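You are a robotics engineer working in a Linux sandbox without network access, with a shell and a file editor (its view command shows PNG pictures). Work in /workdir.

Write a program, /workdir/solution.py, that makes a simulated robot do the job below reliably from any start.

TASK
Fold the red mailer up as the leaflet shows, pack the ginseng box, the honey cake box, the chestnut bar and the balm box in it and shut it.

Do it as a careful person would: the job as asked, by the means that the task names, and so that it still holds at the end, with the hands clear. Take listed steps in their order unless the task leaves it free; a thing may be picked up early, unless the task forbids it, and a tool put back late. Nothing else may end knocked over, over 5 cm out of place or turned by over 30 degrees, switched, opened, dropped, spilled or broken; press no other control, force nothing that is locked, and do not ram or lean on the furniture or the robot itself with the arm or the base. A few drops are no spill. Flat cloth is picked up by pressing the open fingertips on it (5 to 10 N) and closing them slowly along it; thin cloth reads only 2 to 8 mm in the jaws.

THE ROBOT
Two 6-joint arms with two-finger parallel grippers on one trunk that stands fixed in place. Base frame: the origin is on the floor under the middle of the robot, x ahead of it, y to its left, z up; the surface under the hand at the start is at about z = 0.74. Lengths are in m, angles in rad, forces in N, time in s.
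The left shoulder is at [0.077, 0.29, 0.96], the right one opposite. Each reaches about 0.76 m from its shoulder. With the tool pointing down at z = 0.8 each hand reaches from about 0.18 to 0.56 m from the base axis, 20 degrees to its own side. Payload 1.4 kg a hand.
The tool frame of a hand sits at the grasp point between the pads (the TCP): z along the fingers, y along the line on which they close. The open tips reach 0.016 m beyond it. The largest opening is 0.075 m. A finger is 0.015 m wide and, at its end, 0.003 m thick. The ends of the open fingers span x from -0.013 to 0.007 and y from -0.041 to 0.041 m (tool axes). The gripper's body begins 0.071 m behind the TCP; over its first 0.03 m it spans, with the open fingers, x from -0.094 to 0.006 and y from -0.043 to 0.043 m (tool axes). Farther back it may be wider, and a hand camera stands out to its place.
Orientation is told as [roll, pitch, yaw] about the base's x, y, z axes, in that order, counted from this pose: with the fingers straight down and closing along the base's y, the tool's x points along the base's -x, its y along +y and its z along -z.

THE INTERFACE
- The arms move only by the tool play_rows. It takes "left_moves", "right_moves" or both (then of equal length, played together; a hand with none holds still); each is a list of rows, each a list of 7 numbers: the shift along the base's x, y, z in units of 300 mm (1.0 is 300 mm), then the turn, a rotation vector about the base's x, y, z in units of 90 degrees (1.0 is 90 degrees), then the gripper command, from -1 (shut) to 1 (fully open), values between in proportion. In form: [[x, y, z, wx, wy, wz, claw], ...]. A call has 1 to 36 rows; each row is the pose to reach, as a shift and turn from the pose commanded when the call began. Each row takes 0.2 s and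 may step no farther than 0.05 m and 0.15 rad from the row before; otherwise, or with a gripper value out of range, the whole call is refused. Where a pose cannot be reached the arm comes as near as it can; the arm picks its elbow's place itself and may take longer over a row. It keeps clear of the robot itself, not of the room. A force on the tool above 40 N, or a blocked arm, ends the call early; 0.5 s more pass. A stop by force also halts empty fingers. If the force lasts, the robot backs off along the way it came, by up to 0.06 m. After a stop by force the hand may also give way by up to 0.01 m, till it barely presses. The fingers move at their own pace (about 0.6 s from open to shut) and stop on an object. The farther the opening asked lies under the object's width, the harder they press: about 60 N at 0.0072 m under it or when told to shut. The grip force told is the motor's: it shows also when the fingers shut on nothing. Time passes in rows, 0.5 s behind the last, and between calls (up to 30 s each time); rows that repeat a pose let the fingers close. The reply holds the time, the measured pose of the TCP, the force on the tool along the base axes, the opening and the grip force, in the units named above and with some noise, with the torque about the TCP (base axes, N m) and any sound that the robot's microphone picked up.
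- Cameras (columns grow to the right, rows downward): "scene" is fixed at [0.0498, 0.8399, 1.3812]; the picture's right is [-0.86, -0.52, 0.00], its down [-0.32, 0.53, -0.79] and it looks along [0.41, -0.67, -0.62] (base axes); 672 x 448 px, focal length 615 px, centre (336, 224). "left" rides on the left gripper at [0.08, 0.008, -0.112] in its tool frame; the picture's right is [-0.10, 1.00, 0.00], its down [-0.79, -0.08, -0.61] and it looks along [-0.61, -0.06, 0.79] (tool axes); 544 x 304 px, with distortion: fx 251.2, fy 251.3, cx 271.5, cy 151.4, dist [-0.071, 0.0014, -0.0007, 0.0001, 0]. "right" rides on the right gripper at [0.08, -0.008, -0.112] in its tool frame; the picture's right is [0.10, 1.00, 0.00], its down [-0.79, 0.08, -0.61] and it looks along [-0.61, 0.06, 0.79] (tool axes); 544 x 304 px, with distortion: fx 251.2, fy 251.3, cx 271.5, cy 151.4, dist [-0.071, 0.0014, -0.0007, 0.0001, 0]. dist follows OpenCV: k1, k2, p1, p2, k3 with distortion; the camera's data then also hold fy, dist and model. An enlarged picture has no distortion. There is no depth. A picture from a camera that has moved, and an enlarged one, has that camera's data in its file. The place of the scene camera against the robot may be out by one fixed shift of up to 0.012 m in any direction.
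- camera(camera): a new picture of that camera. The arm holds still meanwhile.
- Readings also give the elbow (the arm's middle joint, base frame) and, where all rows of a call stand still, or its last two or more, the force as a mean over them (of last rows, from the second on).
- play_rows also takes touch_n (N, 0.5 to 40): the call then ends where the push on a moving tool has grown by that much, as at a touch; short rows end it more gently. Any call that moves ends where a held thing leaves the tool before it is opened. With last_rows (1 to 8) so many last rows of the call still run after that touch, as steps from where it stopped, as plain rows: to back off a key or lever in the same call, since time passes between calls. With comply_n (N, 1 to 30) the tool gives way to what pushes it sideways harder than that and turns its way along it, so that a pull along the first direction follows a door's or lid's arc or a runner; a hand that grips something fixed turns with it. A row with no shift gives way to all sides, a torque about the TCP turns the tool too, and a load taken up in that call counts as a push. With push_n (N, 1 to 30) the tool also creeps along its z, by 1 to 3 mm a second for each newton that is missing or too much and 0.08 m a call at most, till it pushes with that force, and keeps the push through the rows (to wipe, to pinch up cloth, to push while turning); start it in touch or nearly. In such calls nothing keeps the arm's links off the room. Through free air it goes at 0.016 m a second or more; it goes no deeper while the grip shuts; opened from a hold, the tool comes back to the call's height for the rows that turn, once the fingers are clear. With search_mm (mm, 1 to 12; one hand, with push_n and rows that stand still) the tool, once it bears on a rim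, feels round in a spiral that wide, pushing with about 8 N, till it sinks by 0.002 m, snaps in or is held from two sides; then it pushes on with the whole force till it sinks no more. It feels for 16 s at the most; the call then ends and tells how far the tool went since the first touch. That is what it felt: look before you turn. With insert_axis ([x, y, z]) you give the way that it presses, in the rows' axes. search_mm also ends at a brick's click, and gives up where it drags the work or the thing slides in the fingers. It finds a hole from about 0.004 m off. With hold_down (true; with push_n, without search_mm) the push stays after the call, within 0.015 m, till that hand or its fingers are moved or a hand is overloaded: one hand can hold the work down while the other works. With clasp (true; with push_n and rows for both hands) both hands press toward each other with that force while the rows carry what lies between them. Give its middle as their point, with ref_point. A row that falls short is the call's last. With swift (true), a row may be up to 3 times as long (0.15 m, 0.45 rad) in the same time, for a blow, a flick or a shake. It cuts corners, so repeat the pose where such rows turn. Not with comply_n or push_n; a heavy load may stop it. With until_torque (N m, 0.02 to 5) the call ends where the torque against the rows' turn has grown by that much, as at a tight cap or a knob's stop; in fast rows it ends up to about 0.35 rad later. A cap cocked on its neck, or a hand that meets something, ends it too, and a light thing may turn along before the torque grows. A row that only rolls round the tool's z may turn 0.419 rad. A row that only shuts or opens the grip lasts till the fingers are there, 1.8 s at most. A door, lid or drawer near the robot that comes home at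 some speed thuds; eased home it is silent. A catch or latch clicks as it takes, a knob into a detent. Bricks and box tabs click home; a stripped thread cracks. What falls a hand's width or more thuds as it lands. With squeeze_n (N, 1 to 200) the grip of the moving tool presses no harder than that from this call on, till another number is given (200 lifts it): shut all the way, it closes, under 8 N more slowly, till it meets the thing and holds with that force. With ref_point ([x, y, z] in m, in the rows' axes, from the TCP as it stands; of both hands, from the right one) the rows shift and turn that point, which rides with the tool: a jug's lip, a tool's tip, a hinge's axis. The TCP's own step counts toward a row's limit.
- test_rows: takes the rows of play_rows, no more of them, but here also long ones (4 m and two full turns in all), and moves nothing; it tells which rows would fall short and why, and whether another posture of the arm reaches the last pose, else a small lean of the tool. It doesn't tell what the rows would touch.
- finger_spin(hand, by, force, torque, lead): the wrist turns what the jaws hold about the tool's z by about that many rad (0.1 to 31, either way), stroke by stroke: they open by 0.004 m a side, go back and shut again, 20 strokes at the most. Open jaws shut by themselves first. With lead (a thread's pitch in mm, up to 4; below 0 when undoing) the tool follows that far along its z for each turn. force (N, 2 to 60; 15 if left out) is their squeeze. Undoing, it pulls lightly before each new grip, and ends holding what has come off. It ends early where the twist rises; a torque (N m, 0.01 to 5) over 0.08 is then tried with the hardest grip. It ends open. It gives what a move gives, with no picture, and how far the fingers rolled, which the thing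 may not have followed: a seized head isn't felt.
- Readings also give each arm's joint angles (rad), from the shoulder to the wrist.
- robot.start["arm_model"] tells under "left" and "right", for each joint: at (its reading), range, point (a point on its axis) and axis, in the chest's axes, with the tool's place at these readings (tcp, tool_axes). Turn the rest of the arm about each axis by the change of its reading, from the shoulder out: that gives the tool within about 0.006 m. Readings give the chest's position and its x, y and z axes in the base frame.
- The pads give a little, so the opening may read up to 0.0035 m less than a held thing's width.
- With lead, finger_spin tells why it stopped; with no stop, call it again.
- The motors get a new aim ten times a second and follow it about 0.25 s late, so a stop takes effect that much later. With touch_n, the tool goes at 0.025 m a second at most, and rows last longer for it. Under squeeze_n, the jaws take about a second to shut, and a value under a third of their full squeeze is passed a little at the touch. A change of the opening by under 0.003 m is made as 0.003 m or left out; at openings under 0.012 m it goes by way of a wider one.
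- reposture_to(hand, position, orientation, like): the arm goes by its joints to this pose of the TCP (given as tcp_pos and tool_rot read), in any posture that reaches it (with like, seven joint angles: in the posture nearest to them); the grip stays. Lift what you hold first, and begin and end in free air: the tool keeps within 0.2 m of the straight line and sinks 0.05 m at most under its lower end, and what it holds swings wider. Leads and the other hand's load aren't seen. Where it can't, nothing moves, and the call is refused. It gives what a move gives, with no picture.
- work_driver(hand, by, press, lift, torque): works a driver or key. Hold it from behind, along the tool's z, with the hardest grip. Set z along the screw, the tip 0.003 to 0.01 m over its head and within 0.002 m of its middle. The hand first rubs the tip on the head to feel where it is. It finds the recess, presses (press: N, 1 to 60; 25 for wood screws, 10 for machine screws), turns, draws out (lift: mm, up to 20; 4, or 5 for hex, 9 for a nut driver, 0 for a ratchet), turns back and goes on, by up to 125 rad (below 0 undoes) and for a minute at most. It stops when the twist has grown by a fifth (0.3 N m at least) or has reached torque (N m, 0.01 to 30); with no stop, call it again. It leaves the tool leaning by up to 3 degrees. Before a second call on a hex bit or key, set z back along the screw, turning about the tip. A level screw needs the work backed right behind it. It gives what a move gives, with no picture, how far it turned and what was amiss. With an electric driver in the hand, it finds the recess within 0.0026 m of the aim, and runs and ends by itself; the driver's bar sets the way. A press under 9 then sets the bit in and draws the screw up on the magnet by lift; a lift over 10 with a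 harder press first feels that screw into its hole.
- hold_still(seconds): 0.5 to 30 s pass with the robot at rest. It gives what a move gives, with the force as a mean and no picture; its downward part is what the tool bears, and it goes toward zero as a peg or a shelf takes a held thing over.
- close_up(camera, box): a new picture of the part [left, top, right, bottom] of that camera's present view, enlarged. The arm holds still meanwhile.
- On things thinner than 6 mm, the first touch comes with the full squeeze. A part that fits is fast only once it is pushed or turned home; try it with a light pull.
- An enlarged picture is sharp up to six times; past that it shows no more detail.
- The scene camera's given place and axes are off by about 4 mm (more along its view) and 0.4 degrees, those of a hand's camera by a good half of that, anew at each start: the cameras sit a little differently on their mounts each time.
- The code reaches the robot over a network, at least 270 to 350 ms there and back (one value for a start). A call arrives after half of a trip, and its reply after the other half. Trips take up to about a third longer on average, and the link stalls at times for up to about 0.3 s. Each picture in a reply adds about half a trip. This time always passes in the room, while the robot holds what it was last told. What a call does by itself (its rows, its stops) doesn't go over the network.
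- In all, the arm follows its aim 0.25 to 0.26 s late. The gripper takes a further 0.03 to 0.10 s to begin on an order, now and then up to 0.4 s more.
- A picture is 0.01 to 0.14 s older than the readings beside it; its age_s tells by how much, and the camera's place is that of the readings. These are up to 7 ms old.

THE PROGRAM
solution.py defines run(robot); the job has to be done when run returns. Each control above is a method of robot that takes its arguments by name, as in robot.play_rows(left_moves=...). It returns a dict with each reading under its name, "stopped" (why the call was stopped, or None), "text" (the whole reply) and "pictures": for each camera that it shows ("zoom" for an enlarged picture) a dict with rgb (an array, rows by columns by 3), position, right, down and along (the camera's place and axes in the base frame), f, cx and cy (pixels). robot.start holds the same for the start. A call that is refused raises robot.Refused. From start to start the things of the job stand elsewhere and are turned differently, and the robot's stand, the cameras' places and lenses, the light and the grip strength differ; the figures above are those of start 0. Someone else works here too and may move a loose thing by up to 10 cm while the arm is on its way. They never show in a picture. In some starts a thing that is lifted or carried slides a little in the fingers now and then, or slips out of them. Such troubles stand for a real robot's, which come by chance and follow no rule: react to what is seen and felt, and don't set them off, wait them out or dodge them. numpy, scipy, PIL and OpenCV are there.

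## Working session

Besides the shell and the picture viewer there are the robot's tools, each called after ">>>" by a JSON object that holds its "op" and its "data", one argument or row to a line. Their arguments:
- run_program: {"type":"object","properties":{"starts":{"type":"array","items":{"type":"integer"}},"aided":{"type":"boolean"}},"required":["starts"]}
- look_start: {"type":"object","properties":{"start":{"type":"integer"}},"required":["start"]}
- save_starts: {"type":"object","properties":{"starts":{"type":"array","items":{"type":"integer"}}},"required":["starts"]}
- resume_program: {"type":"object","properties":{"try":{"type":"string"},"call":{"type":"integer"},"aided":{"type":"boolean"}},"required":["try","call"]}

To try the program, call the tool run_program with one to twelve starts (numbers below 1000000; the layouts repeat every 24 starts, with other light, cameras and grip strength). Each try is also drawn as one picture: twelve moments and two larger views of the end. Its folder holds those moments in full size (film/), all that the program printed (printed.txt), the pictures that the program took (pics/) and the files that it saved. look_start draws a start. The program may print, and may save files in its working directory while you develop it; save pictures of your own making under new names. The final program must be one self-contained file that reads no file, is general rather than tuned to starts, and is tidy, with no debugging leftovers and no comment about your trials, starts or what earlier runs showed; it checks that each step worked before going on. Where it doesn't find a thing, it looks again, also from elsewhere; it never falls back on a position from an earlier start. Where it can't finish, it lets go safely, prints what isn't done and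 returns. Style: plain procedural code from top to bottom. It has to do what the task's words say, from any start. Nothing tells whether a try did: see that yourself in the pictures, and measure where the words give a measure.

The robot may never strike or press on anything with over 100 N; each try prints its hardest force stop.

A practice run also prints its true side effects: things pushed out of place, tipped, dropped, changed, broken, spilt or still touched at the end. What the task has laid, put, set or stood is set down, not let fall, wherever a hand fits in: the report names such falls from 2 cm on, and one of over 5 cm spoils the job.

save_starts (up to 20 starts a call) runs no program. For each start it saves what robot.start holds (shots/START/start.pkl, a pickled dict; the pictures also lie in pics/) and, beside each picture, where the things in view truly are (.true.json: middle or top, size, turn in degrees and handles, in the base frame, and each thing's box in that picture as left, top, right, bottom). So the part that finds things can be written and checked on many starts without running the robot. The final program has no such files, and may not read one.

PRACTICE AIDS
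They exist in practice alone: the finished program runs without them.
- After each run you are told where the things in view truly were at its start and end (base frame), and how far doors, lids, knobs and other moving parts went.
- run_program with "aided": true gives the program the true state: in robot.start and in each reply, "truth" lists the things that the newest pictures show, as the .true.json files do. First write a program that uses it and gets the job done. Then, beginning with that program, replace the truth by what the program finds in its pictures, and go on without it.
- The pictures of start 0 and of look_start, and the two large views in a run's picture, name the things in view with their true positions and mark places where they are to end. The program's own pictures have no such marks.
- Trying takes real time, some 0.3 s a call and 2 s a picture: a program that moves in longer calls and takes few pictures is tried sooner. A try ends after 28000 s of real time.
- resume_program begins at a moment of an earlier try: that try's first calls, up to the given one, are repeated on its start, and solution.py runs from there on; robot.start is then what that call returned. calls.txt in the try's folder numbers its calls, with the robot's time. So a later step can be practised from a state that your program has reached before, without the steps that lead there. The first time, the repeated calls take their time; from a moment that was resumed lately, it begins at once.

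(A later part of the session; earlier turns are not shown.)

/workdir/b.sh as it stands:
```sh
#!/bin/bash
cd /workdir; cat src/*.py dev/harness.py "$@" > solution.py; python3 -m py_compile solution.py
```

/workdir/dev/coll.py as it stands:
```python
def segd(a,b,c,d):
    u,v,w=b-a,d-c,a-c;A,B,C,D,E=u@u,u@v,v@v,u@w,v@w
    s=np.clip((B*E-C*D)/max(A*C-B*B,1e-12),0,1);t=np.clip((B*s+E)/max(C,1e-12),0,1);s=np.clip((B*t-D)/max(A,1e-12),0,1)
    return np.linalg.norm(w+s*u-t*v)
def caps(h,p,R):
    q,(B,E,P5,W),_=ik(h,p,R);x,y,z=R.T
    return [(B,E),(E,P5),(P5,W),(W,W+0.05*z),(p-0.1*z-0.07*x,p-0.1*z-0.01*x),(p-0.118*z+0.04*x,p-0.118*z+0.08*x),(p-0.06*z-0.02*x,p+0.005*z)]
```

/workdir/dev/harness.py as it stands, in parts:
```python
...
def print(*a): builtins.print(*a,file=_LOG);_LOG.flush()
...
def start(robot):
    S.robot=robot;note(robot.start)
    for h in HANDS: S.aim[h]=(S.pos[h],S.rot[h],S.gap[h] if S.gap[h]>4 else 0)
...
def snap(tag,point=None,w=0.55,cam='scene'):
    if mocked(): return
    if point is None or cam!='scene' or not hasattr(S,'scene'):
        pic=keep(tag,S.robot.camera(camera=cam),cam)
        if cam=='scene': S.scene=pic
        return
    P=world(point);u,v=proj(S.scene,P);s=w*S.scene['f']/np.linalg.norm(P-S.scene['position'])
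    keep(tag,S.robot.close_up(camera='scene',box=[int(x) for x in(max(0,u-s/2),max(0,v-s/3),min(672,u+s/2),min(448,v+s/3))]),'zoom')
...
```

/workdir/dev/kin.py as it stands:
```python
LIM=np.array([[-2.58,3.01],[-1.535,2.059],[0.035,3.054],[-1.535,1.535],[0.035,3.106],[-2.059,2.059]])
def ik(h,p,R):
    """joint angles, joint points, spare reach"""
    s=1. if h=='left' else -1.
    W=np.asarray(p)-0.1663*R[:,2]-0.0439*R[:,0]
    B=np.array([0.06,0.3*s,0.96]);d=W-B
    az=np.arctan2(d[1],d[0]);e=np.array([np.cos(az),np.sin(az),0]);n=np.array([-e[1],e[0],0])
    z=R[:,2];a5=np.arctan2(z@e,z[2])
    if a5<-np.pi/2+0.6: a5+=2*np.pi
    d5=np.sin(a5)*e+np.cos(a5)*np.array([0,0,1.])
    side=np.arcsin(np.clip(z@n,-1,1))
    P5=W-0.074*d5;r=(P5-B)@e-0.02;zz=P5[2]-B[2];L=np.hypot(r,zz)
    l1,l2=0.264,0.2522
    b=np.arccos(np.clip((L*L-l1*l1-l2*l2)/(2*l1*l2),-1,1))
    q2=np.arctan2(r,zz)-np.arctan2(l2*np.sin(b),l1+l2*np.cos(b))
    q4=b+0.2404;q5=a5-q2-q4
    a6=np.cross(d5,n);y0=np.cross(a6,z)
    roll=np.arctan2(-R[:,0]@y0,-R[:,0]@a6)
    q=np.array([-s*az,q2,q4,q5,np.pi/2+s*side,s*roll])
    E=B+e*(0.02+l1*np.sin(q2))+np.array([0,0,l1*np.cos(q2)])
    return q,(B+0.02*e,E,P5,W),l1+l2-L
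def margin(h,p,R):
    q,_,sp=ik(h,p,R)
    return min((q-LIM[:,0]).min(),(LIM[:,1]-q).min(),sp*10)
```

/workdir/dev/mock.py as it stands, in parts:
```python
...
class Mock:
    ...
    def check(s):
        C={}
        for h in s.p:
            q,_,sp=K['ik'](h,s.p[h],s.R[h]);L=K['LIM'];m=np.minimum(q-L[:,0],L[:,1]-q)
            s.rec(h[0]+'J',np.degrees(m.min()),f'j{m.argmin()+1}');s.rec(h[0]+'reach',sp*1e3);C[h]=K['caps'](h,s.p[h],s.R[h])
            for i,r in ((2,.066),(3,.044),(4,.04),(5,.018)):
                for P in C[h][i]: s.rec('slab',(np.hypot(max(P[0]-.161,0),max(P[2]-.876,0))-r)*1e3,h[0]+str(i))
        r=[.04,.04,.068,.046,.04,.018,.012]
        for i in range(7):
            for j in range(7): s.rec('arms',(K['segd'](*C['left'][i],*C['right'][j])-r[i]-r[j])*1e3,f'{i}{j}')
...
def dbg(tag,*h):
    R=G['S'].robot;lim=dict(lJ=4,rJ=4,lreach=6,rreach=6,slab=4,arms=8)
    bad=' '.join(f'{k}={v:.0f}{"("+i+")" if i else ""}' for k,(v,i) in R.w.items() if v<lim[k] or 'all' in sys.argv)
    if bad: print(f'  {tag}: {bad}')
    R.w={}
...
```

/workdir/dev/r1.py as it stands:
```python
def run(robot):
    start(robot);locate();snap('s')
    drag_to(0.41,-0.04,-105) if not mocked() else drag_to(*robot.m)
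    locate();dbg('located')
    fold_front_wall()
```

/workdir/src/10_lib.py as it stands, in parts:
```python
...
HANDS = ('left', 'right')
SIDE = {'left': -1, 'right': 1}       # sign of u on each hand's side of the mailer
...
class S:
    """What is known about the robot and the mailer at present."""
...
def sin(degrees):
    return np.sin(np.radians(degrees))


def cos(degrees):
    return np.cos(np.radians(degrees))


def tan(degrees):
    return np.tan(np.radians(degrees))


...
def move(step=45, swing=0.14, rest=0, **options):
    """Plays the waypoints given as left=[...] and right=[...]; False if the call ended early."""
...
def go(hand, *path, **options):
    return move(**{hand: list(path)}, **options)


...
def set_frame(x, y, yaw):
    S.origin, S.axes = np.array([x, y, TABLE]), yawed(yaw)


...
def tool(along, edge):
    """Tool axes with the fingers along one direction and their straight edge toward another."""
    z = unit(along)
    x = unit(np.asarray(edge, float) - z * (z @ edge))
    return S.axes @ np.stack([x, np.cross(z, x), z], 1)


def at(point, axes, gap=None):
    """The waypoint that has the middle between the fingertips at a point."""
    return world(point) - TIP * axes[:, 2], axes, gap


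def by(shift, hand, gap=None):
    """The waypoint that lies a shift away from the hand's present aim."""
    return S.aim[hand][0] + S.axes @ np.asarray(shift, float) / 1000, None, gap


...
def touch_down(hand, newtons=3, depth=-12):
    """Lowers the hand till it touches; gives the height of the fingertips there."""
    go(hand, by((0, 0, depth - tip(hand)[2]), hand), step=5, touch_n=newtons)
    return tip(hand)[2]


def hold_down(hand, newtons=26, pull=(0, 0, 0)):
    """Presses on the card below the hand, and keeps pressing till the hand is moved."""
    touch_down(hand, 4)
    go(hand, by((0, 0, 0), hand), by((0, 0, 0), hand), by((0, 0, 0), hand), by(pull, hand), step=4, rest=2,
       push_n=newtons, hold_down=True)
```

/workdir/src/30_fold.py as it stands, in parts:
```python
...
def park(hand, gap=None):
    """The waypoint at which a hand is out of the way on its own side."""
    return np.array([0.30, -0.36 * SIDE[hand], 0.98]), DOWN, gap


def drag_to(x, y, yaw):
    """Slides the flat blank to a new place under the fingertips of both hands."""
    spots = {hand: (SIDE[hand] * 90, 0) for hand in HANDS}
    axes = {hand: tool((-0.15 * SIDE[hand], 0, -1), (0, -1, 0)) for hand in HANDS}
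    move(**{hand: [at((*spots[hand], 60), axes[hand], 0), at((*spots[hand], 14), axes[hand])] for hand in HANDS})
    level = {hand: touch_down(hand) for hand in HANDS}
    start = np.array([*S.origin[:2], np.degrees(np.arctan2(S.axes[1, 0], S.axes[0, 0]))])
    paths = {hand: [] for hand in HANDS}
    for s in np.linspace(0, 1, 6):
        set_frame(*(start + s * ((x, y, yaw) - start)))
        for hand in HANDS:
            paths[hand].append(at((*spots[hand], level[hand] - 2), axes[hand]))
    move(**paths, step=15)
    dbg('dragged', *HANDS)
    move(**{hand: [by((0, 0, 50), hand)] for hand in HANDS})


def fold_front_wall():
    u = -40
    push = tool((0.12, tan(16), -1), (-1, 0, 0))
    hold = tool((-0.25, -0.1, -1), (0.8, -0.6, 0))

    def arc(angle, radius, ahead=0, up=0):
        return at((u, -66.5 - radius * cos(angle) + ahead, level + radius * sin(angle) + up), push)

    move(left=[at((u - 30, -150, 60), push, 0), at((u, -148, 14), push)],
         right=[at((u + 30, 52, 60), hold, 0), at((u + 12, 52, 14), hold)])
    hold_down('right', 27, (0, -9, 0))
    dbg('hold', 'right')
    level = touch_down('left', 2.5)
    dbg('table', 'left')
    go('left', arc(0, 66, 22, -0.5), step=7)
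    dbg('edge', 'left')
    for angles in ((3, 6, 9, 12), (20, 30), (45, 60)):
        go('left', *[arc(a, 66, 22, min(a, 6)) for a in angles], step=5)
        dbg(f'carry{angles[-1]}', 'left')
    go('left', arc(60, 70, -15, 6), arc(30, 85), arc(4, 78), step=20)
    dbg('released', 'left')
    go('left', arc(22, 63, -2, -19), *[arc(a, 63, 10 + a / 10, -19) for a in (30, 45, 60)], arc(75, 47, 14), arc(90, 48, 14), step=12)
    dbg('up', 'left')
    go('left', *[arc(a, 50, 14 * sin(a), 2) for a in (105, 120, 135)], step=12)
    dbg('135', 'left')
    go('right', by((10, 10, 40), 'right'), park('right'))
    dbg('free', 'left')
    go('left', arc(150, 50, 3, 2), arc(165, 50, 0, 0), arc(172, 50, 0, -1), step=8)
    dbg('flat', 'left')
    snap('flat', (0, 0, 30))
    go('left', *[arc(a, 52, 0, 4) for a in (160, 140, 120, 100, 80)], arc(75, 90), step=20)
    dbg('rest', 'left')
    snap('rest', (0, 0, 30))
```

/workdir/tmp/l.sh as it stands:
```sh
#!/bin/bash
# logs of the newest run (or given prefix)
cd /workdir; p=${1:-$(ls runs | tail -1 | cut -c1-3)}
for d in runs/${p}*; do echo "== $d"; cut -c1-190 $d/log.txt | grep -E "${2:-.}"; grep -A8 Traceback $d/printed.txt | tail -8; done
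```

```bash
cd /workdir && tmp/l.sh
```

```text
== runs/020_start14
dragged t=9.1 l[-91 -7  4] lag[ 1 7 -2] F[-1 -1.6 3.6] r[88 -3 3] lag[ 2 3 -1] F[-1.3 -1.1 1 ]  |M[-12. -23.   1.] -93
located t=10.4   |M[0. 0. 1.] -93
hold t=18.3 r[-29 47 -1] lag[0 0 0] F[ 2.6 7 26.3]  |M[0. 0. 1.] -93
table t=20.0 l[ -39 -149  7] lag[0 0 0] F[1.4 0.1 2.4]  |M[0. 0. 1.] -93
edge t=22.0 l[ -42 -140  5] lag[ 2 30 2] F[ 2.4 -14.8 24.8]  |M[0. 0. 1.] -93
carry12 t=24.2 l[ -39 -112  23] lag[-1 2 4] F[ 0.4 -0.4 -0.9]  |M[0. 0. 1.] -93
carry30 t=26.0 l[ -39 -103  45] lag[-1 2 2] F[-0.3 0.9 -0.8]  |M[0. 0. 1.] -93
   !! left hand out of reach, approached as far as the arm can: row 6 (row 6: the arm would meet the other arm; short by 0.007 m and 0.0 rad)
carry60 t=28.0 l[-40 -92 60] lag[0 0 0] F[ 1.3 -0.1 0.4]  |M[0. 0. 1.] -93
   !! left hand out of reach, approached as far as the arm can: row 1 (row 1: the arm would meet the other arm; short by 0.014 m and 0.0 rad)
released t=29.1 l[-40 -92 60] lag[0 0 0] F[-0.3 -1.1 -0.5]  |M[0. 0. 1.] -93
up t=32.9 l[-41 -54 56] lag[ 1 1 -1] F[-0.8 -0.1 -0.2]  |M[0. 0. 1.] -93
   !! left hand out of reach, approached as far as the arm can: row 1 (row 1: the arm would meet the other arm; short by 0.004 m and 0.0 rad)
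135 t=34.0 l[-41 -51 57] lag[0 0 0] F[-1.2 -0.7 -0.3]  |M[0. 0. 1.] -93
free t=37.0 l[-41 -51 57] lag[-0 -0 -0] F[ 0.2 -1.2 0 ]  |M[ 0. -1.  2.] -93
flat t=39.5 l[-40 -16 14] lag[ 0 -1 -1] F[-0.4 -0.8 0.7]  |M[ 0. -1.  2.] -93
rest t=42.2 l[-40 -88 92] lag[ 0 -2 2] F[-0.2 0.8 0 ]  |M[ 0. -1.  2.] -93
== runs/020_start9
dragged t=8.2 l[-94 -2  5] lag[ 4 2 -2] F[-1.1 -1.5 0.9] r[83 2 1] lag[ 7 -2 -1] F[-1.1 0.7 2.7]  |M[-17.  -2.   1.] -101
located t=9.5   |M[0. 0. 1.] -101
hold t=17.3 r[-29 50  0] lag[0 0 0] F[ 5.9 4.5 25.8]  |M[0. 0. 1.] -101
table t=19.0 l[ -43 -147  6] lag[0 0 0] F[0.8 0.7 0 ]  |M[0. 0. 1.] -101
edge t=21.0 l[ -44 -137  3] lag[ 4 26 2] F[ 3 -10.5 22.8]  |M[0. 0. 1.] -101
carry12 t=23.1 l[ -38 -111  23] lag[-2 2 3] F[ 0.6 0.1 -1.6]  |M[0. 0. 1.] -101
carry30 t=24.9 l[ -38 -103  43] lag[-2 1 1] F[ 0.5 -0.4 -2 ]  |M[-1. -0.  1.] -101
carry60 t=27.3 l[-39 -77 68] lag[-1 -0 0] F[-0  0.1 -1.3]  |M[-1. -0.  1.] -101
released t=29.4 l[ -37 -147  12] lag[-3 2 -1] F[-0.7 -0.6 0.9]  |M[-1. -0.  1.] -101
up t=32.6 l[-39 -53 53] lag[-1 1 1] F[-0.7 -0.1 0.7]  |M[-1. -0.  1.] -101
   !! left hand out of reach, approached as far as the arm can: row 3 (row 3: the arm would meet the other arm; short by 0.009 m and 0.0 rad)
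135 t=34.1 l[-39 -38 54] lag[0 0 0] F[ 0.3 -0.6 0.7]  |M[-1. -0.  1.] -101
free t=37.1 l[-39 -38 54] lag[ 0 -0 0] F[-0.8 -0.2 0.5]  |M[-1. -1.  2.] -101
flat t=39.4 l[-39 -18 13] lag[-1 1 -2] F[ 0.5 -1  1.1]  |M[-1. -1.  2.] -101
rest t=42.1 l[-42 -91 90] lag[2 1 2] F[ 0.7 0.5 -1 ]  |M[-1. -1.  2.] -101
```

```bash
cd /workdir && python3 dev/mock.py .39 -.023 -93 all | grep -E 'carry|up|135'; python3 dev/mock.py .411 -.023 -101 all | grep -E 'carry|up|135'
```

```text
  carry12: lJ=54(j3) lreach=207 slab=17(l2) rJ=32(j4) rreach=31 arms=66(21)
  carry30: lJ=55(j3) lreach=200 slab=32(l2) rJ=32(j4) rreach=31 arms=56(21)
  carry60: lJ=57(j3) lreach=181 slab=52(l2) rJ=32(j4) rreach=31 arms=35(21)
  up: lJ=51(j3) lreach=170 slab=-1(l2) rJ=32(j4) rreach=31 arms=23(21)
  135: lJ=62(j4) lreach=152 slab=96(l2) rJ=32(j4) rreach=31 arms=6(21)
  carry12: lJ=52(j3) lreach=214 slab=40(l2) rJ=30(j4) rreach=21 arms=81(21)
  carry30: lJ=53(j3) lreach=205 slab=53(l2) rJ=30(j4) rreach=21 arms=71(21)
  carry60: lJ=56(j3) lreach=182 slab=70(l2) rJ=30(j4) rreach=21 arms=47(21)
  up: lJ=47(j3) lreach=167 slab=19(l2) rJ=30(j4) rreach=21 arms=34(21)
  135: lJ=61(j6) lreach=145 slab=117(l2) rJ=30(j4) rreach=21 arms=15(21)
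```

```bash
cd /workdir && sed -i 's/r=\[.04,.04,.068,.046,.04,.018,.012\]/r=[.06,.075,.072,.046,.04,.018,.012]/; s/(K\[.segd.\](\*C\[.left.\]\[i\],\*C\[.right.\]\[j\])-r\[i\]-r\[j\])/(K["segd"](*C["left"][i],*C["right"][j])-r[i]-r[j]+(.03 if max(i,j)<2 else 0))/' dev/mock.py && python3 - <<'E'
s=open('src/30_fold.py').read()
a=s.index('def fold_front_wall')
s=s[:a]+'''def fold_front_wall():
    u = -35
    upright = tool((0.35, tan(4), -1), (-1, 0, 0))
    leaning = tool((0.35, tan(16), -1), (-1, 0, 0))
    hold = tool((-0.35, -0.1, -1), (0.8, -0.6, 0))

    def arc(angle, radius, ahead=0, up=0, axes=leaning):
        return at((u, -66.5 - radius * cos(angle) + ahead, level + radius * sin(angle) + up), axes)

    move(left=[at((u - 30, -150, 60), upright, 0), at((u, -147, 14), upright)],
         right=[at((30, 52, 60), hold, 0), at((5, 52, 14), hold)])
    hold_down('right', 27, (0, -9, 0))
    dbg('hold', 'right')
    level = touch_down('left', 2.5)
    dbg('table', 'left')
    go('left', arc(0, 66, 23, -0.3, upright), step=7)
    dbg('edge', 'left')
    for angles in ((3, 6), (9, 12), (20, 30), (45, 60)):
        go('left', *[arc(a, 66, 23, min(a, 3), upright) for a in angles], step=5)
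        dbg(f'carry{angles[-1]}', 'left')
    go('left', arc(60, 70, -15, 6, upright), arc(30, 85), arc(4, 78), step=20)
    dbg('released', 'left')
    go('left', arc(22, 63, -2, -19), *[arc(a, 63, 10 + a / 10, -19) for a in (30, 45, 60)], arc(75, 47, 14), arc(90, 48, 14), step=12)
    dbg('up', 'left')
    go('left', *[arc(a, 50, 14 * sin(a), 2) for a in (105, 120, 135)], step=12)
    dbg('135', 'left')
    go('right', by((10, 10, 40), 'right'), park('right'))
    dbg('free', 'left')
    go('left', arc(150, 50, 3, 2), arc(165, 50, 0, 0), arc(172, 50, 0, -1), step=8)
    dbg('flat', 'left')
    snap('flat', (0, 0, 30))
    go('left', *[arc(a, 52, 0, 4) for a in (160, 140, 120, 100, 80)], arc(75, 90), step=20)
    dbg('rest', 'left')
    snap('rest', (0, 0, 30))
'''
s=s.replace("level[hand] - 2)","level[hand] - 5)")
open('src/30_fold.py','w').write(s)
E
./b.sh dev/r1.py; python3 dev/mock.py .41 -.04 -105 all | cut -c1-100;  python3 dev/mock.py
```

```text
(0.41, -0.04, -105.0)
  dragged: lJ=19(j4) lreach=44 slab=125(r5) rJ=22(j4) rreach=129 arms=90(22)
  located: lJ=29(j4) lreach=47 slab=126(r5) rJ=50(j4) rreach=147 arms=90(22)
  hold: lJ=34(j4) lreach=61 slab=60(l2) rJ=39(j4) rreach=64 arms=66(22)
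  table: lJ=49(j3) lreach=227 slab=54(l2) rJ=47(j4) rreach=72 arms=101(21)
  edge: lJ=50(j3) lreach=196 slab=59(l2) rJ=47(j4) rreach=72 arms=75(21)
  carry6: lJ=58(j3) lreach=194 slab=88(l2) rJ=47(j4) rreach=72 arms=72(21)
  carry12: lJ=59(j3) lreach=192 slab=93(l2) rJ=47(j4) rreach=72 arms=70(21)
  carry30: lJ=59(j3) lreach=182 slab=98(l2) rJ=47(j4) rreach=72 arms=60(21)
  carry60: lJ=56(j4) lreach=155 slab=112(l4) rJ=47(j4) rreach=72 arms=38(21)
  released: lJ=39(j3) lreach=166 slab=23(l2) rJ=47(j4) rreach=72 arms=47(21)
  up: lJ=40(j3) lreach=184 slab=29(l2) rJ=47(j4) rreach=72 arms=51(21)
  135: lJ=55(j6) lreach=159 slab=126(l2) rJ=47(j4) rreach=72 arms=31(21)
  free: lJ=55(j6) lreach=159 slab=143(l2) rJ=12(j4) rreach=65 arms=51(22)
  flat: lJ=55(j6) lreach=159 slab=137(l2) rJ=12(j4) rreach=141 arms=280(12)
  rest: lJ=55(j6) lreach=158 slab=106(l2) rJ=12(j4) rreach=141 arms=268(40)
  time 41
(0.4, -0.04, -105)
  time 41
(0.37, -0.08, -105)
  released: slab=-6(l2)
  up: slab=-1(l2)
  time 41
(0.42, 0, -105)
  time 41
```

>>> {"op": "run_program", "data": {
  "starts": [14,9],
  "aided": true
}}

```text
start 14: the program ran to its end; ended at 44 s after 23 calls; force stops 0; side effects: none; picture: runs/021_start14/film.png
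truly, at the start (base frame, m): red mailer middle [0.371, -0.005, 0.741], turned -87.0 degrees; ginseng box middle [0.35, 0.323, 0.749], turned 115.0 degrees; red mailer inside top [0.374, -0.004, 0.743], turned -87.0 degrees; honey cake box middle [0.474, 0.348, 0.749], turned -3.0 degrees; chestnut bar middle [0.419, -0.356, 0.748], turned -17.0 degrees; balm box middle [0.591, -0.282, 0.749], turned -93.0 degrees; red mailer right front ear middle [0.281, -0.144, 0.741], turned to -0.0 degrees (shut 90.0, open 0.0); red mailer left front ear middle [0.267, 0.125, 0.741], turned to -0.0 degrees (shut 90.0, open 0.0); red mailer left outer wall middle [0.363, 0.135, 0.741], turned to 0.0 degrees (shut 90.0, open 0.0); red mailer right outer wall middle [0.378, -0.144, 0.741], turned to 0.0 degrees (shut 90.0, open 0.0); red mailer left wall top middle [0.361, 0.17, 0.741], turned to 0.0 degrees (shut 90.0, open 0.0); red mailer right wall top middle [0.38, -0.179, 0.741], turned to 0.0 degrees (shut 90.0, open 0.0); red mailer left inner wall middle [0.359, 0.204, 0.741], turned to 0.0 degrees (shut 90.0, open 0.0); red mailer right inner wall middle [0.382, -0.214, 0.741], turned to 0.0 degrees (shut 90.0, open 0.0); red mailer front wall middle [0.273, -0.01, 0.741], turned to 0.0 degrees (shut 90.0, open 0.0); red mailer left back ear middle [0.46, 0.135, 0.741], turned to 0.0 degrees (shut 90.0, open 0.0)
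truly, at the end (base frame, m): red mailer middle [0.393, -0.024, 0.742], turned -96.0 degrees; ginseng box middle [0.35, 0.323, 0.749], turned 115.0 degrees; red mailer inside top [0.397, -0.025, 0.743], turned -96.0 degrees; honey cake box middle [0.474, 0.348, 0.749], turned -3.0 degrees; chestnut bar middle [0.419, -0.356, 0.748], turned -17.0 degrees; balm box middle [0.591, -0.282, 0.749], turned -93.0 degrees; red mailer front wall middle [0.295, -0.014, 0.742], turned to 0.7 degrees (shut 90.0, open 0.0); red mailer left front ear middle [0.311, 0.12, 0.742], turned to 0.0 degrees (shut 90.0, open 0.0); red mailer left outer wall middle [0.408, 0.115, 0.742], turned to 0.0 degrees (shut 90.0, open 0.0); red mailer left wall top middle [0.412, 0.15, 0.742], turned to 0.0 degrees (shut 90.0, open 0.0); red mailer right front ear middle [0.282, -0.148, 0.742], turned to 0.0 degrees (shut 90.0, open 0.0); red mailer left inner wall middle [0.415, 0.184, 0.742], turned to 0.0 degrees (shut 90.0, open 0.0); red mailer back wall middle [0.49, -0.035, 0.742], turned to 0.0 degrees (shut 90.0, open 0.0); red mailer left back ear middle [0.503, 0.099, 0.742], turned to 0.0 degrees (shut 90.0, open 0.0); red mailer right outer wall middle [0.378, -0.163, 0.742], turned to 0.0 degrees (shut 90.0, open 0.0); red mailer right inner wall middle [0.37, -0.232, 0.742], turned to 0.0 degrees (shut 90.0, open 0.0)
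truly, parts that move: red mailer right front ear turns from 90 (shut) to 0 (open) degrees: -0 at the start, -0 to -0 on the way, 0 at the end; red mailer left front ear turns from 90 (shut) to 0 (open) degrees: -0 at the start, -0 to -0 on the way, 0 at the end; red mailer left outer wall turns from 90 (shut) to 0 (open) degrees: 0 at the start, 0 to 0 on the way, 0 at the end; red mailer right outer wall turns from 90 (shut) to 0 (open) degrees: 0 at the start, 0 to 0 on the way, 0 at the end; red mailer left wall top turns from 90 (shut) to 0 (open) degrees: 0 at the start, 0 to 0 on the way, 0 at the end; red mailer right wall top turns from 90 (shut) to 0 (open) degrees: 0 at the start, 0 to 0 on the way, 0 at the end; red mailer left inner wall turns from 90 (shut) to 0 (open) degrees: 0 at the start, 0 to 0 on the way, 0 at the end; red mailer right inner wall turns from 90 (shut) to 0 (open) degrees: 0 at the start, 0 to 0 on the way, 0 at the end

start 9: the program ran to its end; ended at 43 s after 23 calls; force stops 0; side effects: none; picture: runs/021_start9/film.png
truly, at the start (base frame, m): red mailer middle [0.415, -0.005, 0.741], turned -101.0 degrees; ginseng box middle [0.297, 0.29, 0.749], turned 129.0 degrees; red mailer inside top [0.419, -0.006, 0.743], turned -101.0 degrees; honey cake box middle [0.5, 0.316, 0.749], turned 163.0 degrees; chestnut bar middle [0.397, -0.38, 0.748], turned -159.0 degrees; balm box middle [0.519, -0.28, 0.749], turned -86.0 degrees; red mailer left front ear middle [0.345, 0.145, 0.741], turned to -0.0 degrees (shut 90.0, open 0.0); red mailer left wall top middle [0.448, 0.166, 0.741], turned to 0.0 degrees (shut 90.0, open 0.0); red mailer left outer wall middle [0.441, 0.132, 0.741], turned to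 0.0 degrees (shut 90.0, open 0.0); red mailer left inner wall middle [0.454, 0.2, 0.741], turned to 0.0 degrees (shut 90.0, open 0.0); red mailer right front ear middle [0.295, -0.12, 0.741], turned to -0.0 degrees (shut 90.0, open 0.0); red mailer right wall top middle [0.382, -0.177, 0.741], turned to 0.0 degrees (shut 90.0, open 0.0); red mailer right outer wall middle [0.389, -0.143, 0.741], turned to 0.0 degrees (shut 90.0, open 0.0); red mailer right inner wall middle [0.376, -0.211, 0.741], turned to 0.0 degrees (shut 90.0, open 0.0); red mailer front wall middle [0.319, 0.013, 0.741], turned to 0.0 degrees (shut 90.0, open 0.0); red mailer left back ear middle [0.535, 0.109, 0.741], turned to 0.0 degrees (shut 90.0, open 0.0)
truly, at the end (base frame, m): red mailer middle [0.411, -0.026, 0.742], turned -101.0 degrees; ginseng box middle [0.297, 0.29, 0.749], turned 129.0 degrees; red mailer inside top [0.415, -0.027, 0.743], turned -101.0 degrees; honey cake box middle [0.5, 0.316, 0.749], turned 163.0 degrees; chestnut bar middle [0.397, -0.38, 0.748], turned -159.0 degrees; balm box middle [0.519, -0.28, 0.749], turned -86.0 degrees; red mailer front wall middle [0.315, -0.006, 0.742], turned to -0.0 degrees (shut 90.0, open 0.0); red mailer left front ear middle [0.343, 0.126, 0.742], turned to 0.0 degrees (shut 90.0, open 0.0); red mailer left outer wall middle [0.439, 0.111, 0.742], turned to 0.0 degrees (shut 90.0, open 0.0); red mailer left wall top middle [0.446, 0.146, 0.742], turned to -0.0 degrees (shut 90.0, open 0.0); red mailer right front ear middle [0.289, -0.139, 0.742], turned to 0.0 degrees (shut 90.0, open 0.0); red mailer left inner wall middle [0.453, 0.179, 0.742], turned to -0.0 degrees (shut 90.0, open 0.0); red mailer back wall middle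 [0.507, -0.045, 0.742], turned to 0.0 degrees (shut 90.0, open 0.0); red mailer left back ear middle [0.533, 0.087, 0.742], turned to 0.0 degrees (shut 90.0, open 0.0); red mailer right outer wall middle [0.383, -0.163, 0.742], turned to 0.0 degrees (shut 90.0, open 0.0); red mailer right inner wall middle [0.369, -0.231, 0.742], turned to -0.0 degrees (shut 90.0, open 0.0)
truly, parts that move: red mailer left front ear turns from 90 (shut) to 0 (open) degrees: -0 at the start, -0 to -0 on the way, 0 at the end; red mailer left wall top turns from 90 (shut) to 0 (open) degrees: 0 at the start, 0 to 0 on the way, -0 at the end; red mailer left outer wall turns from 90 (shut) to 0 (open) degrees: 0 at the start, 0 to 0 on the way, 0 at the end; red mailer left inner wall turns from 90 (shut) to 0 (open) degrees: 0 at the start, 0 to 0 on the way, -0 at the end; red mailer right front ear turns from 90 (shut) to 0 (open) degrees: -0 at the start, -0 to -0 on the way, 0 at the end; red mailer right wall top turns from 90 (shut) to 0 (open) degrees: 0 at the start, 0 to 0 on the way, -0 at the end; red mailer right outer wall turns from 90 (shut) to 0 (open) degrees: 0 at the start, 0 to 0 on the way, 0 at the end; red mailer right inner wall turns from 90 (shut) to 0 (open) degrees: 0 at the start, 0 to 0 on the way, -0 at the end
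```

```bash
cd /workdir && tmp/l.sh
```

```text
== runs/021_start14
dragged t=9.1 l[-93 -20  3] lag[ 3 20 -5] F[-1.2 -4.5 5.9] r[86 -6 2] lag[ 4 6 -3] F[-2 -0.8 3.3]  |M[-11. -21.   1.] -96
located t=10.4   |M[0. 0. 1.] -96
hold t=18.2 r[ 2 47 0] lag[0 0 0] F[ 5.1 6.9 25.7]  |M[0. 0. 1.] -96
table t=19.9 l[ -34 -148  7] lag[0 0 0] F[ 0.7 -0.1 2.4]  |M[-1. -0.  1.] -96
edge t=22.0 l[ -38 -143  5] lag[ 3 34 2] F[ 0.8 -8.7 10.2]  |M[-1. -0.  1.] -96
carry6 t=23.6 l[ -37 -115  13] lag[2 6 4] F[ 0.5 -0.7 -1.1]  |M[-1. -0.  1.] -96
carry12 t=24.8 l[ -35 -110  21] lag[0 2 3] F[-0  0.3 0.6]  |M[-1. -0.  1.] -96
carry30 t=26.6 l[ -35 -102  42] lag[0 1 2] F[-1 -0 -0.2]  |M[-1. -0.  1.] -96
carry60 t=29.1 l[-35 -77 66] lag[0 0 2] F[-0  0.1 -0.7]  |M[-1. -0.  1.] -96
released t=31.3 l[ -33 -146  11] lag[-2 2 2] F[-0.2 0.9 0.3]  |M[-1. -0.  1.] -96
up t=34.6 l[-35 -53 56] lag[ 0 1 -0] F[-0.7 -0.8 -0.4]  |M[-1. -0.  1.] -96
135 t=36.2 l[-36 -22 45] lag[ 1 1 -0] F[-0.6 -1.5 0.6]  |M[-1. -0.  1.] -96
free t=39.1 l[-36 -22 45] lag[ 1 1 -0] F[-0.6 -0.8 0.4]  |M[-1. -0.  2.] -96
flat t=40.9 l[-36 -18 14] lag[ 1 1 -0] F[ 0.6 0.4 -0.4]  |M[-1. -0.  2.] -96
rest t=43.6 l[-35 -90 94] lag[0 0 0] F[ 0.2 -0.6 -0.3]  |M[-1. -0.  2.] -96
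== runs/021_start9
dragged t=8.2 l[-101  -7  4] lag[11 7 -4] F[-2.4 -1.4 3.2] r[78 3 1] lag[12 -3 -3] F[-2.2 1  5.6]  |M[-15.  -3.   1.] -101
located t=9.4   |M[0. 0. 1.] -101
hold t=17.3 r[ 4 50 0] lag[0 0 0] F[ 8.7 4.3 25.7]  |M[-1. -0.  1.] -101
table t=18.9 l[ -36 -146  7] lag[0 0 0] F[ 0.4 0.4 -0.2]  |M[-1. -0.  1.] -101
edge t=21.0 l[ -38 -134  5] lag[ 3 25 2] F[-1.3 -6.7 10.6]  |M[-1. -0.  1.] -101
carry6 t=22.5 l[ -35 -114  14] lag[-0 5 3] F[ 0.3 0.9 -0.4]  |M[-1. -0.  1.] -101
carry12 t=23.7 l[ -35 -110  21] lag[-0 2 3] F[0.5 0.5 0 ]  |M[-1. -0.  1.] -101
carry30 t=25.6 l[ -35 -100  41] lag[ 0 -0 2] F[ 0.3 -0.6 0.2]  |M[-1. -0.  1.] -101
carry60 t=28.0 l[-35 -77 67] lag[-0 1 0] F[-0.9 -1.4 0.3]  |M[-1. -0.  1.] -101
released t=30.2 l[ -34 -142  13] lag[-1 -2 -1] F[-0.5 0.4 0.5]  |M[-1. -0.  1.] -101
up t=33.5 l[-36 -53 55] lag[1 0 0] F[ 0.5 -1.2 0.2]  |M[-1. -0.  1.] -101
135 t=35.1 l[-36 -22 44] lag[1 1 1] F[-0.1 -0.7 0.2]  |M[-1. -0.  1.] -101
free t=38.0 l[-36 -22 44] lag[1 1 0] F[-0 -0.3 -0.2]  |M[-1. -0.  2.] -101
flat t=39.8 l[-38 -17 13] lag[ 3 0 -0] F[0.1 0.2 1 ]  |M[-1. -0.  2.] -101
rest t=42.5 l[-34 -92 94] lag[-1 2 -0] F[0.7 1.2 0 ]  |M[-1. -0.  2.] -101
```

```bash
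cd /workdir && cat > dev/r2.py <<'E'
def run(robot):
    start(robot);set_frame(0,0,0);out=[]
    def rec(tag):
        for h in HANDS: out.append(dict(tag=tag,h=h,aim=S.aim[h],p=S.pos[h],R=S.rot[h],q=S.reply[h+'_joint angles'],F=S.reply.get(h+'_mean force',S.force[h]),T=S.reply[h+'_torque']))
    spot={'left':(272,215),'right':(285,-225)}
    for k,(z,x) in enumerate((((0,0,-1),(-1,0,0)),((0.05,0.3,-1),(0,-1,0)),((-0.2,0.5,-1),(-1,-1,0)))):
        ax={h:tool(np.array(z)*[1,SIDE[h],1],np.array(x)*[1,SIDE[h],1]) for h in HANDS}
        move(**{h:[at((*spot[h],50),ax[h],0),at((*spot[h],14),ax[h])] for h in HANDS},rest=2);rec(f'{k}air')
        lev={h:touch_down(h) for h in HANDS};rec(f'{k}touch')
        for d in ((0,0,-3),(0,0,-7),(12,0,-7),(-12,0,-7),(0,12,-7),(0,-12,-7),(0,0,-7),(0,0,-3),(0,0,0),(0,0,2)):
            move(**{h:[at((spot[h][0]+d[0],spot[h][1]+d[1],lev[h]+d[2]),ax[h])] for h in HANDS},step=8,rest=2);rec(f'{k}{d}')
        move(**{h:[by((0,0,40),h)] for h in HANDS})
    pickle.dump(out,open('comp.pkl','wb'))
E
./b.sh dev/r2.py; python3 dev/mock.py .41 -.04 -105
```

```text
(0.41, -0.04, -105.0)Traceback (most recent call last):
  File "/workdir/dev/mock.py", line 46, in <module>
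    print(m);R=Mock(*m);G['run'](R);dbg('end');print('  time',round(R.t))
                        ~~~~~~~~^^^
  File "<string>", line 287, in run
  File "<string>", line 283, in rec
KeyError: 'left_joint angles'
```

>>> {"op": "run_program", "data": {
  "starts": [14],
  "aided": true
}}

```text
start 14: the program ran to its end; ended at 70 s after 42 calls; force stops 5, the hardest at 47 N; side effects: none; picture: runs/022_start14/film.png
truly, at the start (base frame, m): red mailer middle [0.371, -0.005, 0.741], turned -87.0 degrees; ginseng box middle [0.35, 0.323, 0.749], turned 115.0 degrees; red mailer inside top [0.374, -0.004, 0.743], turned -87.0 degrees; honey cake box middle [0.474, 0.348, 0.749], turned -3.0 degrees; chestnut bar middle [0.419, -0.356, 0.748], turned -17.0 degrees; balm box middle [0.591, -0.282, 0.749], turned -93.0 degrees; red mailer right front ear middle [0.281, -0.144, 0.741], turned to -0.0 degrees (shut 90.0, open 0.0); red mailer left front ear middle [0.267, 0.125, 0.741], turned to -0.0 degrees (shut 90.0, open 0.0); red mailer left outer wall middle [0.363, 0.135, 0.741], turned to 0.0 degrees (shut 90.0, open 0.0); red mailer right outer wall middle [0.378, -0.144, 0.741], turned to 0.0 degrees (shut 90.0, open 0.0); red mailer left wall top middle [0.361, 0.17, 0.741], turned to 0.0 degrees (shut 90.0, open 0.0); red mailer right wall top middle [0.38, -0.179, 0.741], turned to 0.0 degrees (shut 90.0, open 0.0); red mailer left inner wall middle [0.359, 0.204, 0.741], turned to 0.0 degrees (shut 90.0, open 0.0); red mailer right inner wall middle [0.382, -0.214, 0.741], turned to 0.0 degrees (shut 90.0, open 0.0); red mailer front wall middle [0.273, -0.01, 0.741], turned to 0.0 degrees (shut 90.0, open 0.0); red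 mailer left back ear middle [0.46, 0.135, 0.741], turned to 0.0 degrees (shut 90.0, open 0.0)
truly, at the end (base frame, m): red mailer middle [0.371, -0.005, 0.741], turned -87.0 degrees; ginseng box middle [0.35, 0.323, 0.749], turned 115.0 degrees; red mailer inside top [0.374, -0.004, 0.743], turned -87.0 degrees; honey cake box middle [0.474, 0.348, 0.749], turned -3.0 degrees; chestnut bar middle [0.419, -0.356, 0.748], turned -17.0 degrees; balm box middle [0.591, -0.282, 0.749], turned -93.0 degrees; red mailer left inner wall middle [0.359, 0.204, 0.741], turned to 0.0 degrees (shut 90.0, open 0.0); red mailer right front ear middle [0.281, -0.144, 0.741], turned to -0.0 degrees (shut 90.0, open 0.0); red mailer right inner wall middle [0.382, -0.214, 0.741], turned to 0.0 degrees (shut 90.0, open 0.0); red mailer left front ear middle [0.267, 0.125, 0.741], turned to -0.0 degrees (shut 90.0, open 0.0); red mailer left wall top middle [0.361, 0.17, 0.741], turned to 0.0 degrees (shut 90.0, open 0.0); red mailer right wall top middle [0.38, -0.179, 0.741], turned to 0.0 degrees (shut 90.0, open 0.0); red mailer left outer wall middle [0.363, 0.135, 0.741], turned to 0.0 degrees (shut 90.0, open 0.0); red mailer right outer wall middle [0.378, -0.144, 0.741], turned to 0.0 degrees (shut 90.0, open 0.0); red mailer left back ear middle [0.46, 0.135, 0.741], turned to 0.0 degrees (shut 90.0, open 0.0); red mailer right back ear middle [0.474, -0.134, 0.741], turned to 0.0 degrees (shut 90.0, open 0.0)
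truly, parts that move: red mailer right front ear turns from 90 (shut) to 0 (open) degrees: -0 at the start, -0 to -0 on the way, -0 at the end; red mailer left front ear turns from 90 (shut) to 0 (open) degrees: -0 at the start, -0 to -0 on the way, -0 at the end; red mailer left outer wall turns from 90 (shut) to 0 (open) degrees: 0 at the start, 0 to 0 on the way, 0 at the end; red mailer right outer wall turns from 90 (shut) to 0 (open) degrees: 0 at the start, 0 to 0 on the way, 0 at the end; red mailer left wall top turns from 90 (shut) to 0 (open) degrees: 0 at the start, 0 to 0 on the way, 0 at the end; red mailer right wall top turns from 90 (shut) to 0 (open) degrees: 0 at the start, 0 to 0 on the way, 0 at the end; red mailer left inner wall turns from 90 (shut) to 0 (open) degrees: 0 at the start, 0 to 0 on the way, 0 at the end; red mailer right inner wall turns from 90 (shut) to 0 (open) degrees: 0 at the start, 0 to 0 on the way, 0 at the end
```

```bash
cd /workdir && cat > tmp/comp.py <<'E'
import pickle,numpy as np
from scipy.spatial.transform import Rotation as Rot
exec(open('dev/kin.py').read());np.set_printoptions(precision=2,suppress=True,linewidth=170)
D=pickle.load(open('runs/022_start14/comp.pkl','rb'))
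def jac(h,p,R):
    q0=ik(h,p,R)[0];A=np.zeros((6,6));e=1e-5
    for i in range(3):
        d=np.eye(3)[i]*e;A[:,i]=(ik(h,p+d,R)[0]-q0)/e;A[:,3+i]=(ik(h,p,Rot.from_rotvec(d).as_matrix()@R)[0]-q0)/e
    return np.linalg.inv(A)
X=[];Y=[]
for d in D:
    dq=ik(d['h'],d['p'],d['R'])[0]-ik(d['h'],*d['aim'][:2])[0];tau=jac(d['h'],d['p'],d['R']).T@np.r_[d['F'],d['T']]
    X.append(dq);Y.append(tau)
    if d['h']=='left' and d['tag'][0]!='2': print(d['tag'].ljust(16),(d['p']+.016*d['R'][:,2])*1e3,np.array(d['F']),np.degrees(dq))
X=np.array(X);Y=np.array(Y)
for i in range(6):
    k,c=np.polyfit(X[:,i],Y[:,i],1);print(i,round(k,1),round(c,2),'rms',np.std(Y[:,i]-k*X[:,i]).round(2),'range',np.ptp(Y[:,i]).round(2),np.corrcoef(X[:,i],Y[:,i])[0,1].round(2))
E
python3 tmp/comp.py
```

```text
0air             [272.33 213.43 758.  ] [-0.24  0.01 -0.18] [ 0.35 -0.73 -0.32  0.98  0.15  0.63]
0touch           [271.12 215.15 739.2 ] [-0.2 -0.3 -0.3] [ 0.05 -0.04  0.03  0.01  0.   -0.06]
0(0, 0, -3)      [271.12 215.5  738.6 ] [ 1.12  0.42 12.97] [-0.13 -0.45 -0.12  0.85 -0.09  0.04]
0(0, 0, -7)      [270.66 215.57 737.9 ] [ 1.45  0.84 25.6 ] [-0.24 -1.07 -0.3   1.82 -0.27 -0.02]
0(12, 0, -7)     [271.95 216.3  738.12] [-0.69  0.21 16.13] [-0.09 -0.82  0.03  3.36 -0.82  0.18]
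0(-12, 0, -7)    [266.64 215.02 737.2 ] [ 5.82  1.82 28.66] [-0.39 -1.21 -0.39  0.37  0.12 -0.45]
0(0, 12, -7)     [270.38 217.68 737.62] [ 1.68 -2.28 21.82] [-0.11 -0.9  -0.32  1.17 -3.03  0.31]
0(0, -12, -7)    [269.08 213.32 737.82] [ 2.99  4.21 26.42] [-0.29 -0.86 -0.43  2.92  2.15 -0.85]
0(0, 0, -7)      [269.68 215.78 738.  ] [ 2.56  0.46 22.56] [ 0.06 -0.91 -0.52  2.28  0.02 -0.23]
0(0, 0, -3)      [271.34 214.83 738.6 ] [1.47 0.46 9.31] [ 0.15 -0.4  -0.24  0.89  0.04 -0.14]
0(0, 0, 0)       [271.24 214.7  739.6 ] [ 0.51  0.03 -0.07] [ 0.11 -0.01 -0.12  0.34 -0.07 -0.18]
0(0, 0, 2)       [271.8 215.4 740.5] [ 0.5  -0.23 -0.47] [-0.05  0.08  0.1  -0.18  0.   -0.16]
1air             [272.34 214.85 754.18] [0.12 0.24 0.01] [ 0.21 -0.11  0.09 -0.23  0.28  0.4 ]
1touch           [272.58 215.58 741.97] [-0.9 -0.2  0.2] [ 0.04 -0.02 -0.06  0.1  -0.01 -0.08]
1(0, 0, -3)      [272.08 215.96 741.28] [-2.47  1.21 24.31] [-0.11 -0.68 -0.16  0.87  0.17  0.3 ]
1(0, 0, -7)      [269.69 215.83 738.55] [-4.29  2.37 36.03] [ 0.16 -0.93 -0.5   2.16  0.24  0.6 ]
1(12, 0, -7)     [270.68 215.86 740.96] [-1.   0.4 20.2] [0. 0. 0. 0. 0. 0.]
1(-12, 0, -7)    [269.52 214.83 741.38] [-2.   1.  26.1] [0. 0. 0. 0. 0. 0.]
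1(0, 12, -7)     [269.59 215.35 741.17] [-1.3  1.7 24.6] [0. 0. 0. 0. 0. 0.]
1(0, -12, -7)    [270.15 214.66 741.16] [-1.9  0.  20.2] [0. 0. 0. 0. 0. 0.]
1(0, 0, -7)      [270.23 215.66 741.21] [-5.92  1.45 41.93] [0. 0. 0. 0. 0. 0.]
1(0, 0, -3)      [269.05 216.47 739.54] [-2.65  0.56 30.03] [ 0.2  -0.28 -0.07  0.93  0.43  0.94]
1(0, 0, 0)       [270.25 215.94 741.05] [-2.18  0.36 26.44] [ 0.25  0.08  0.13 -0.03  0.46  0.92]
1(0, 0, 2)       [270.45 215.32 741.56] [-1.51  1.   11.29] [ 0.35  0.49  0.23 -0.6   0.41  0.71]
0 148.8 -0.25 rms 0.45 range 3.13 0.69
1 205.2 -1.88 rms 1.75 range 7.7 0.67
2 176.3 -1.41 rms 1.42 range 6.49 0.49
3 13.5 -0.07 rms 0.23 range 1.57 0.71
4 15.7 0.01 rms 0.08 range 1.49 0.95
5 6.1 0.01 rms 0.06 range 0.39 0.57
```

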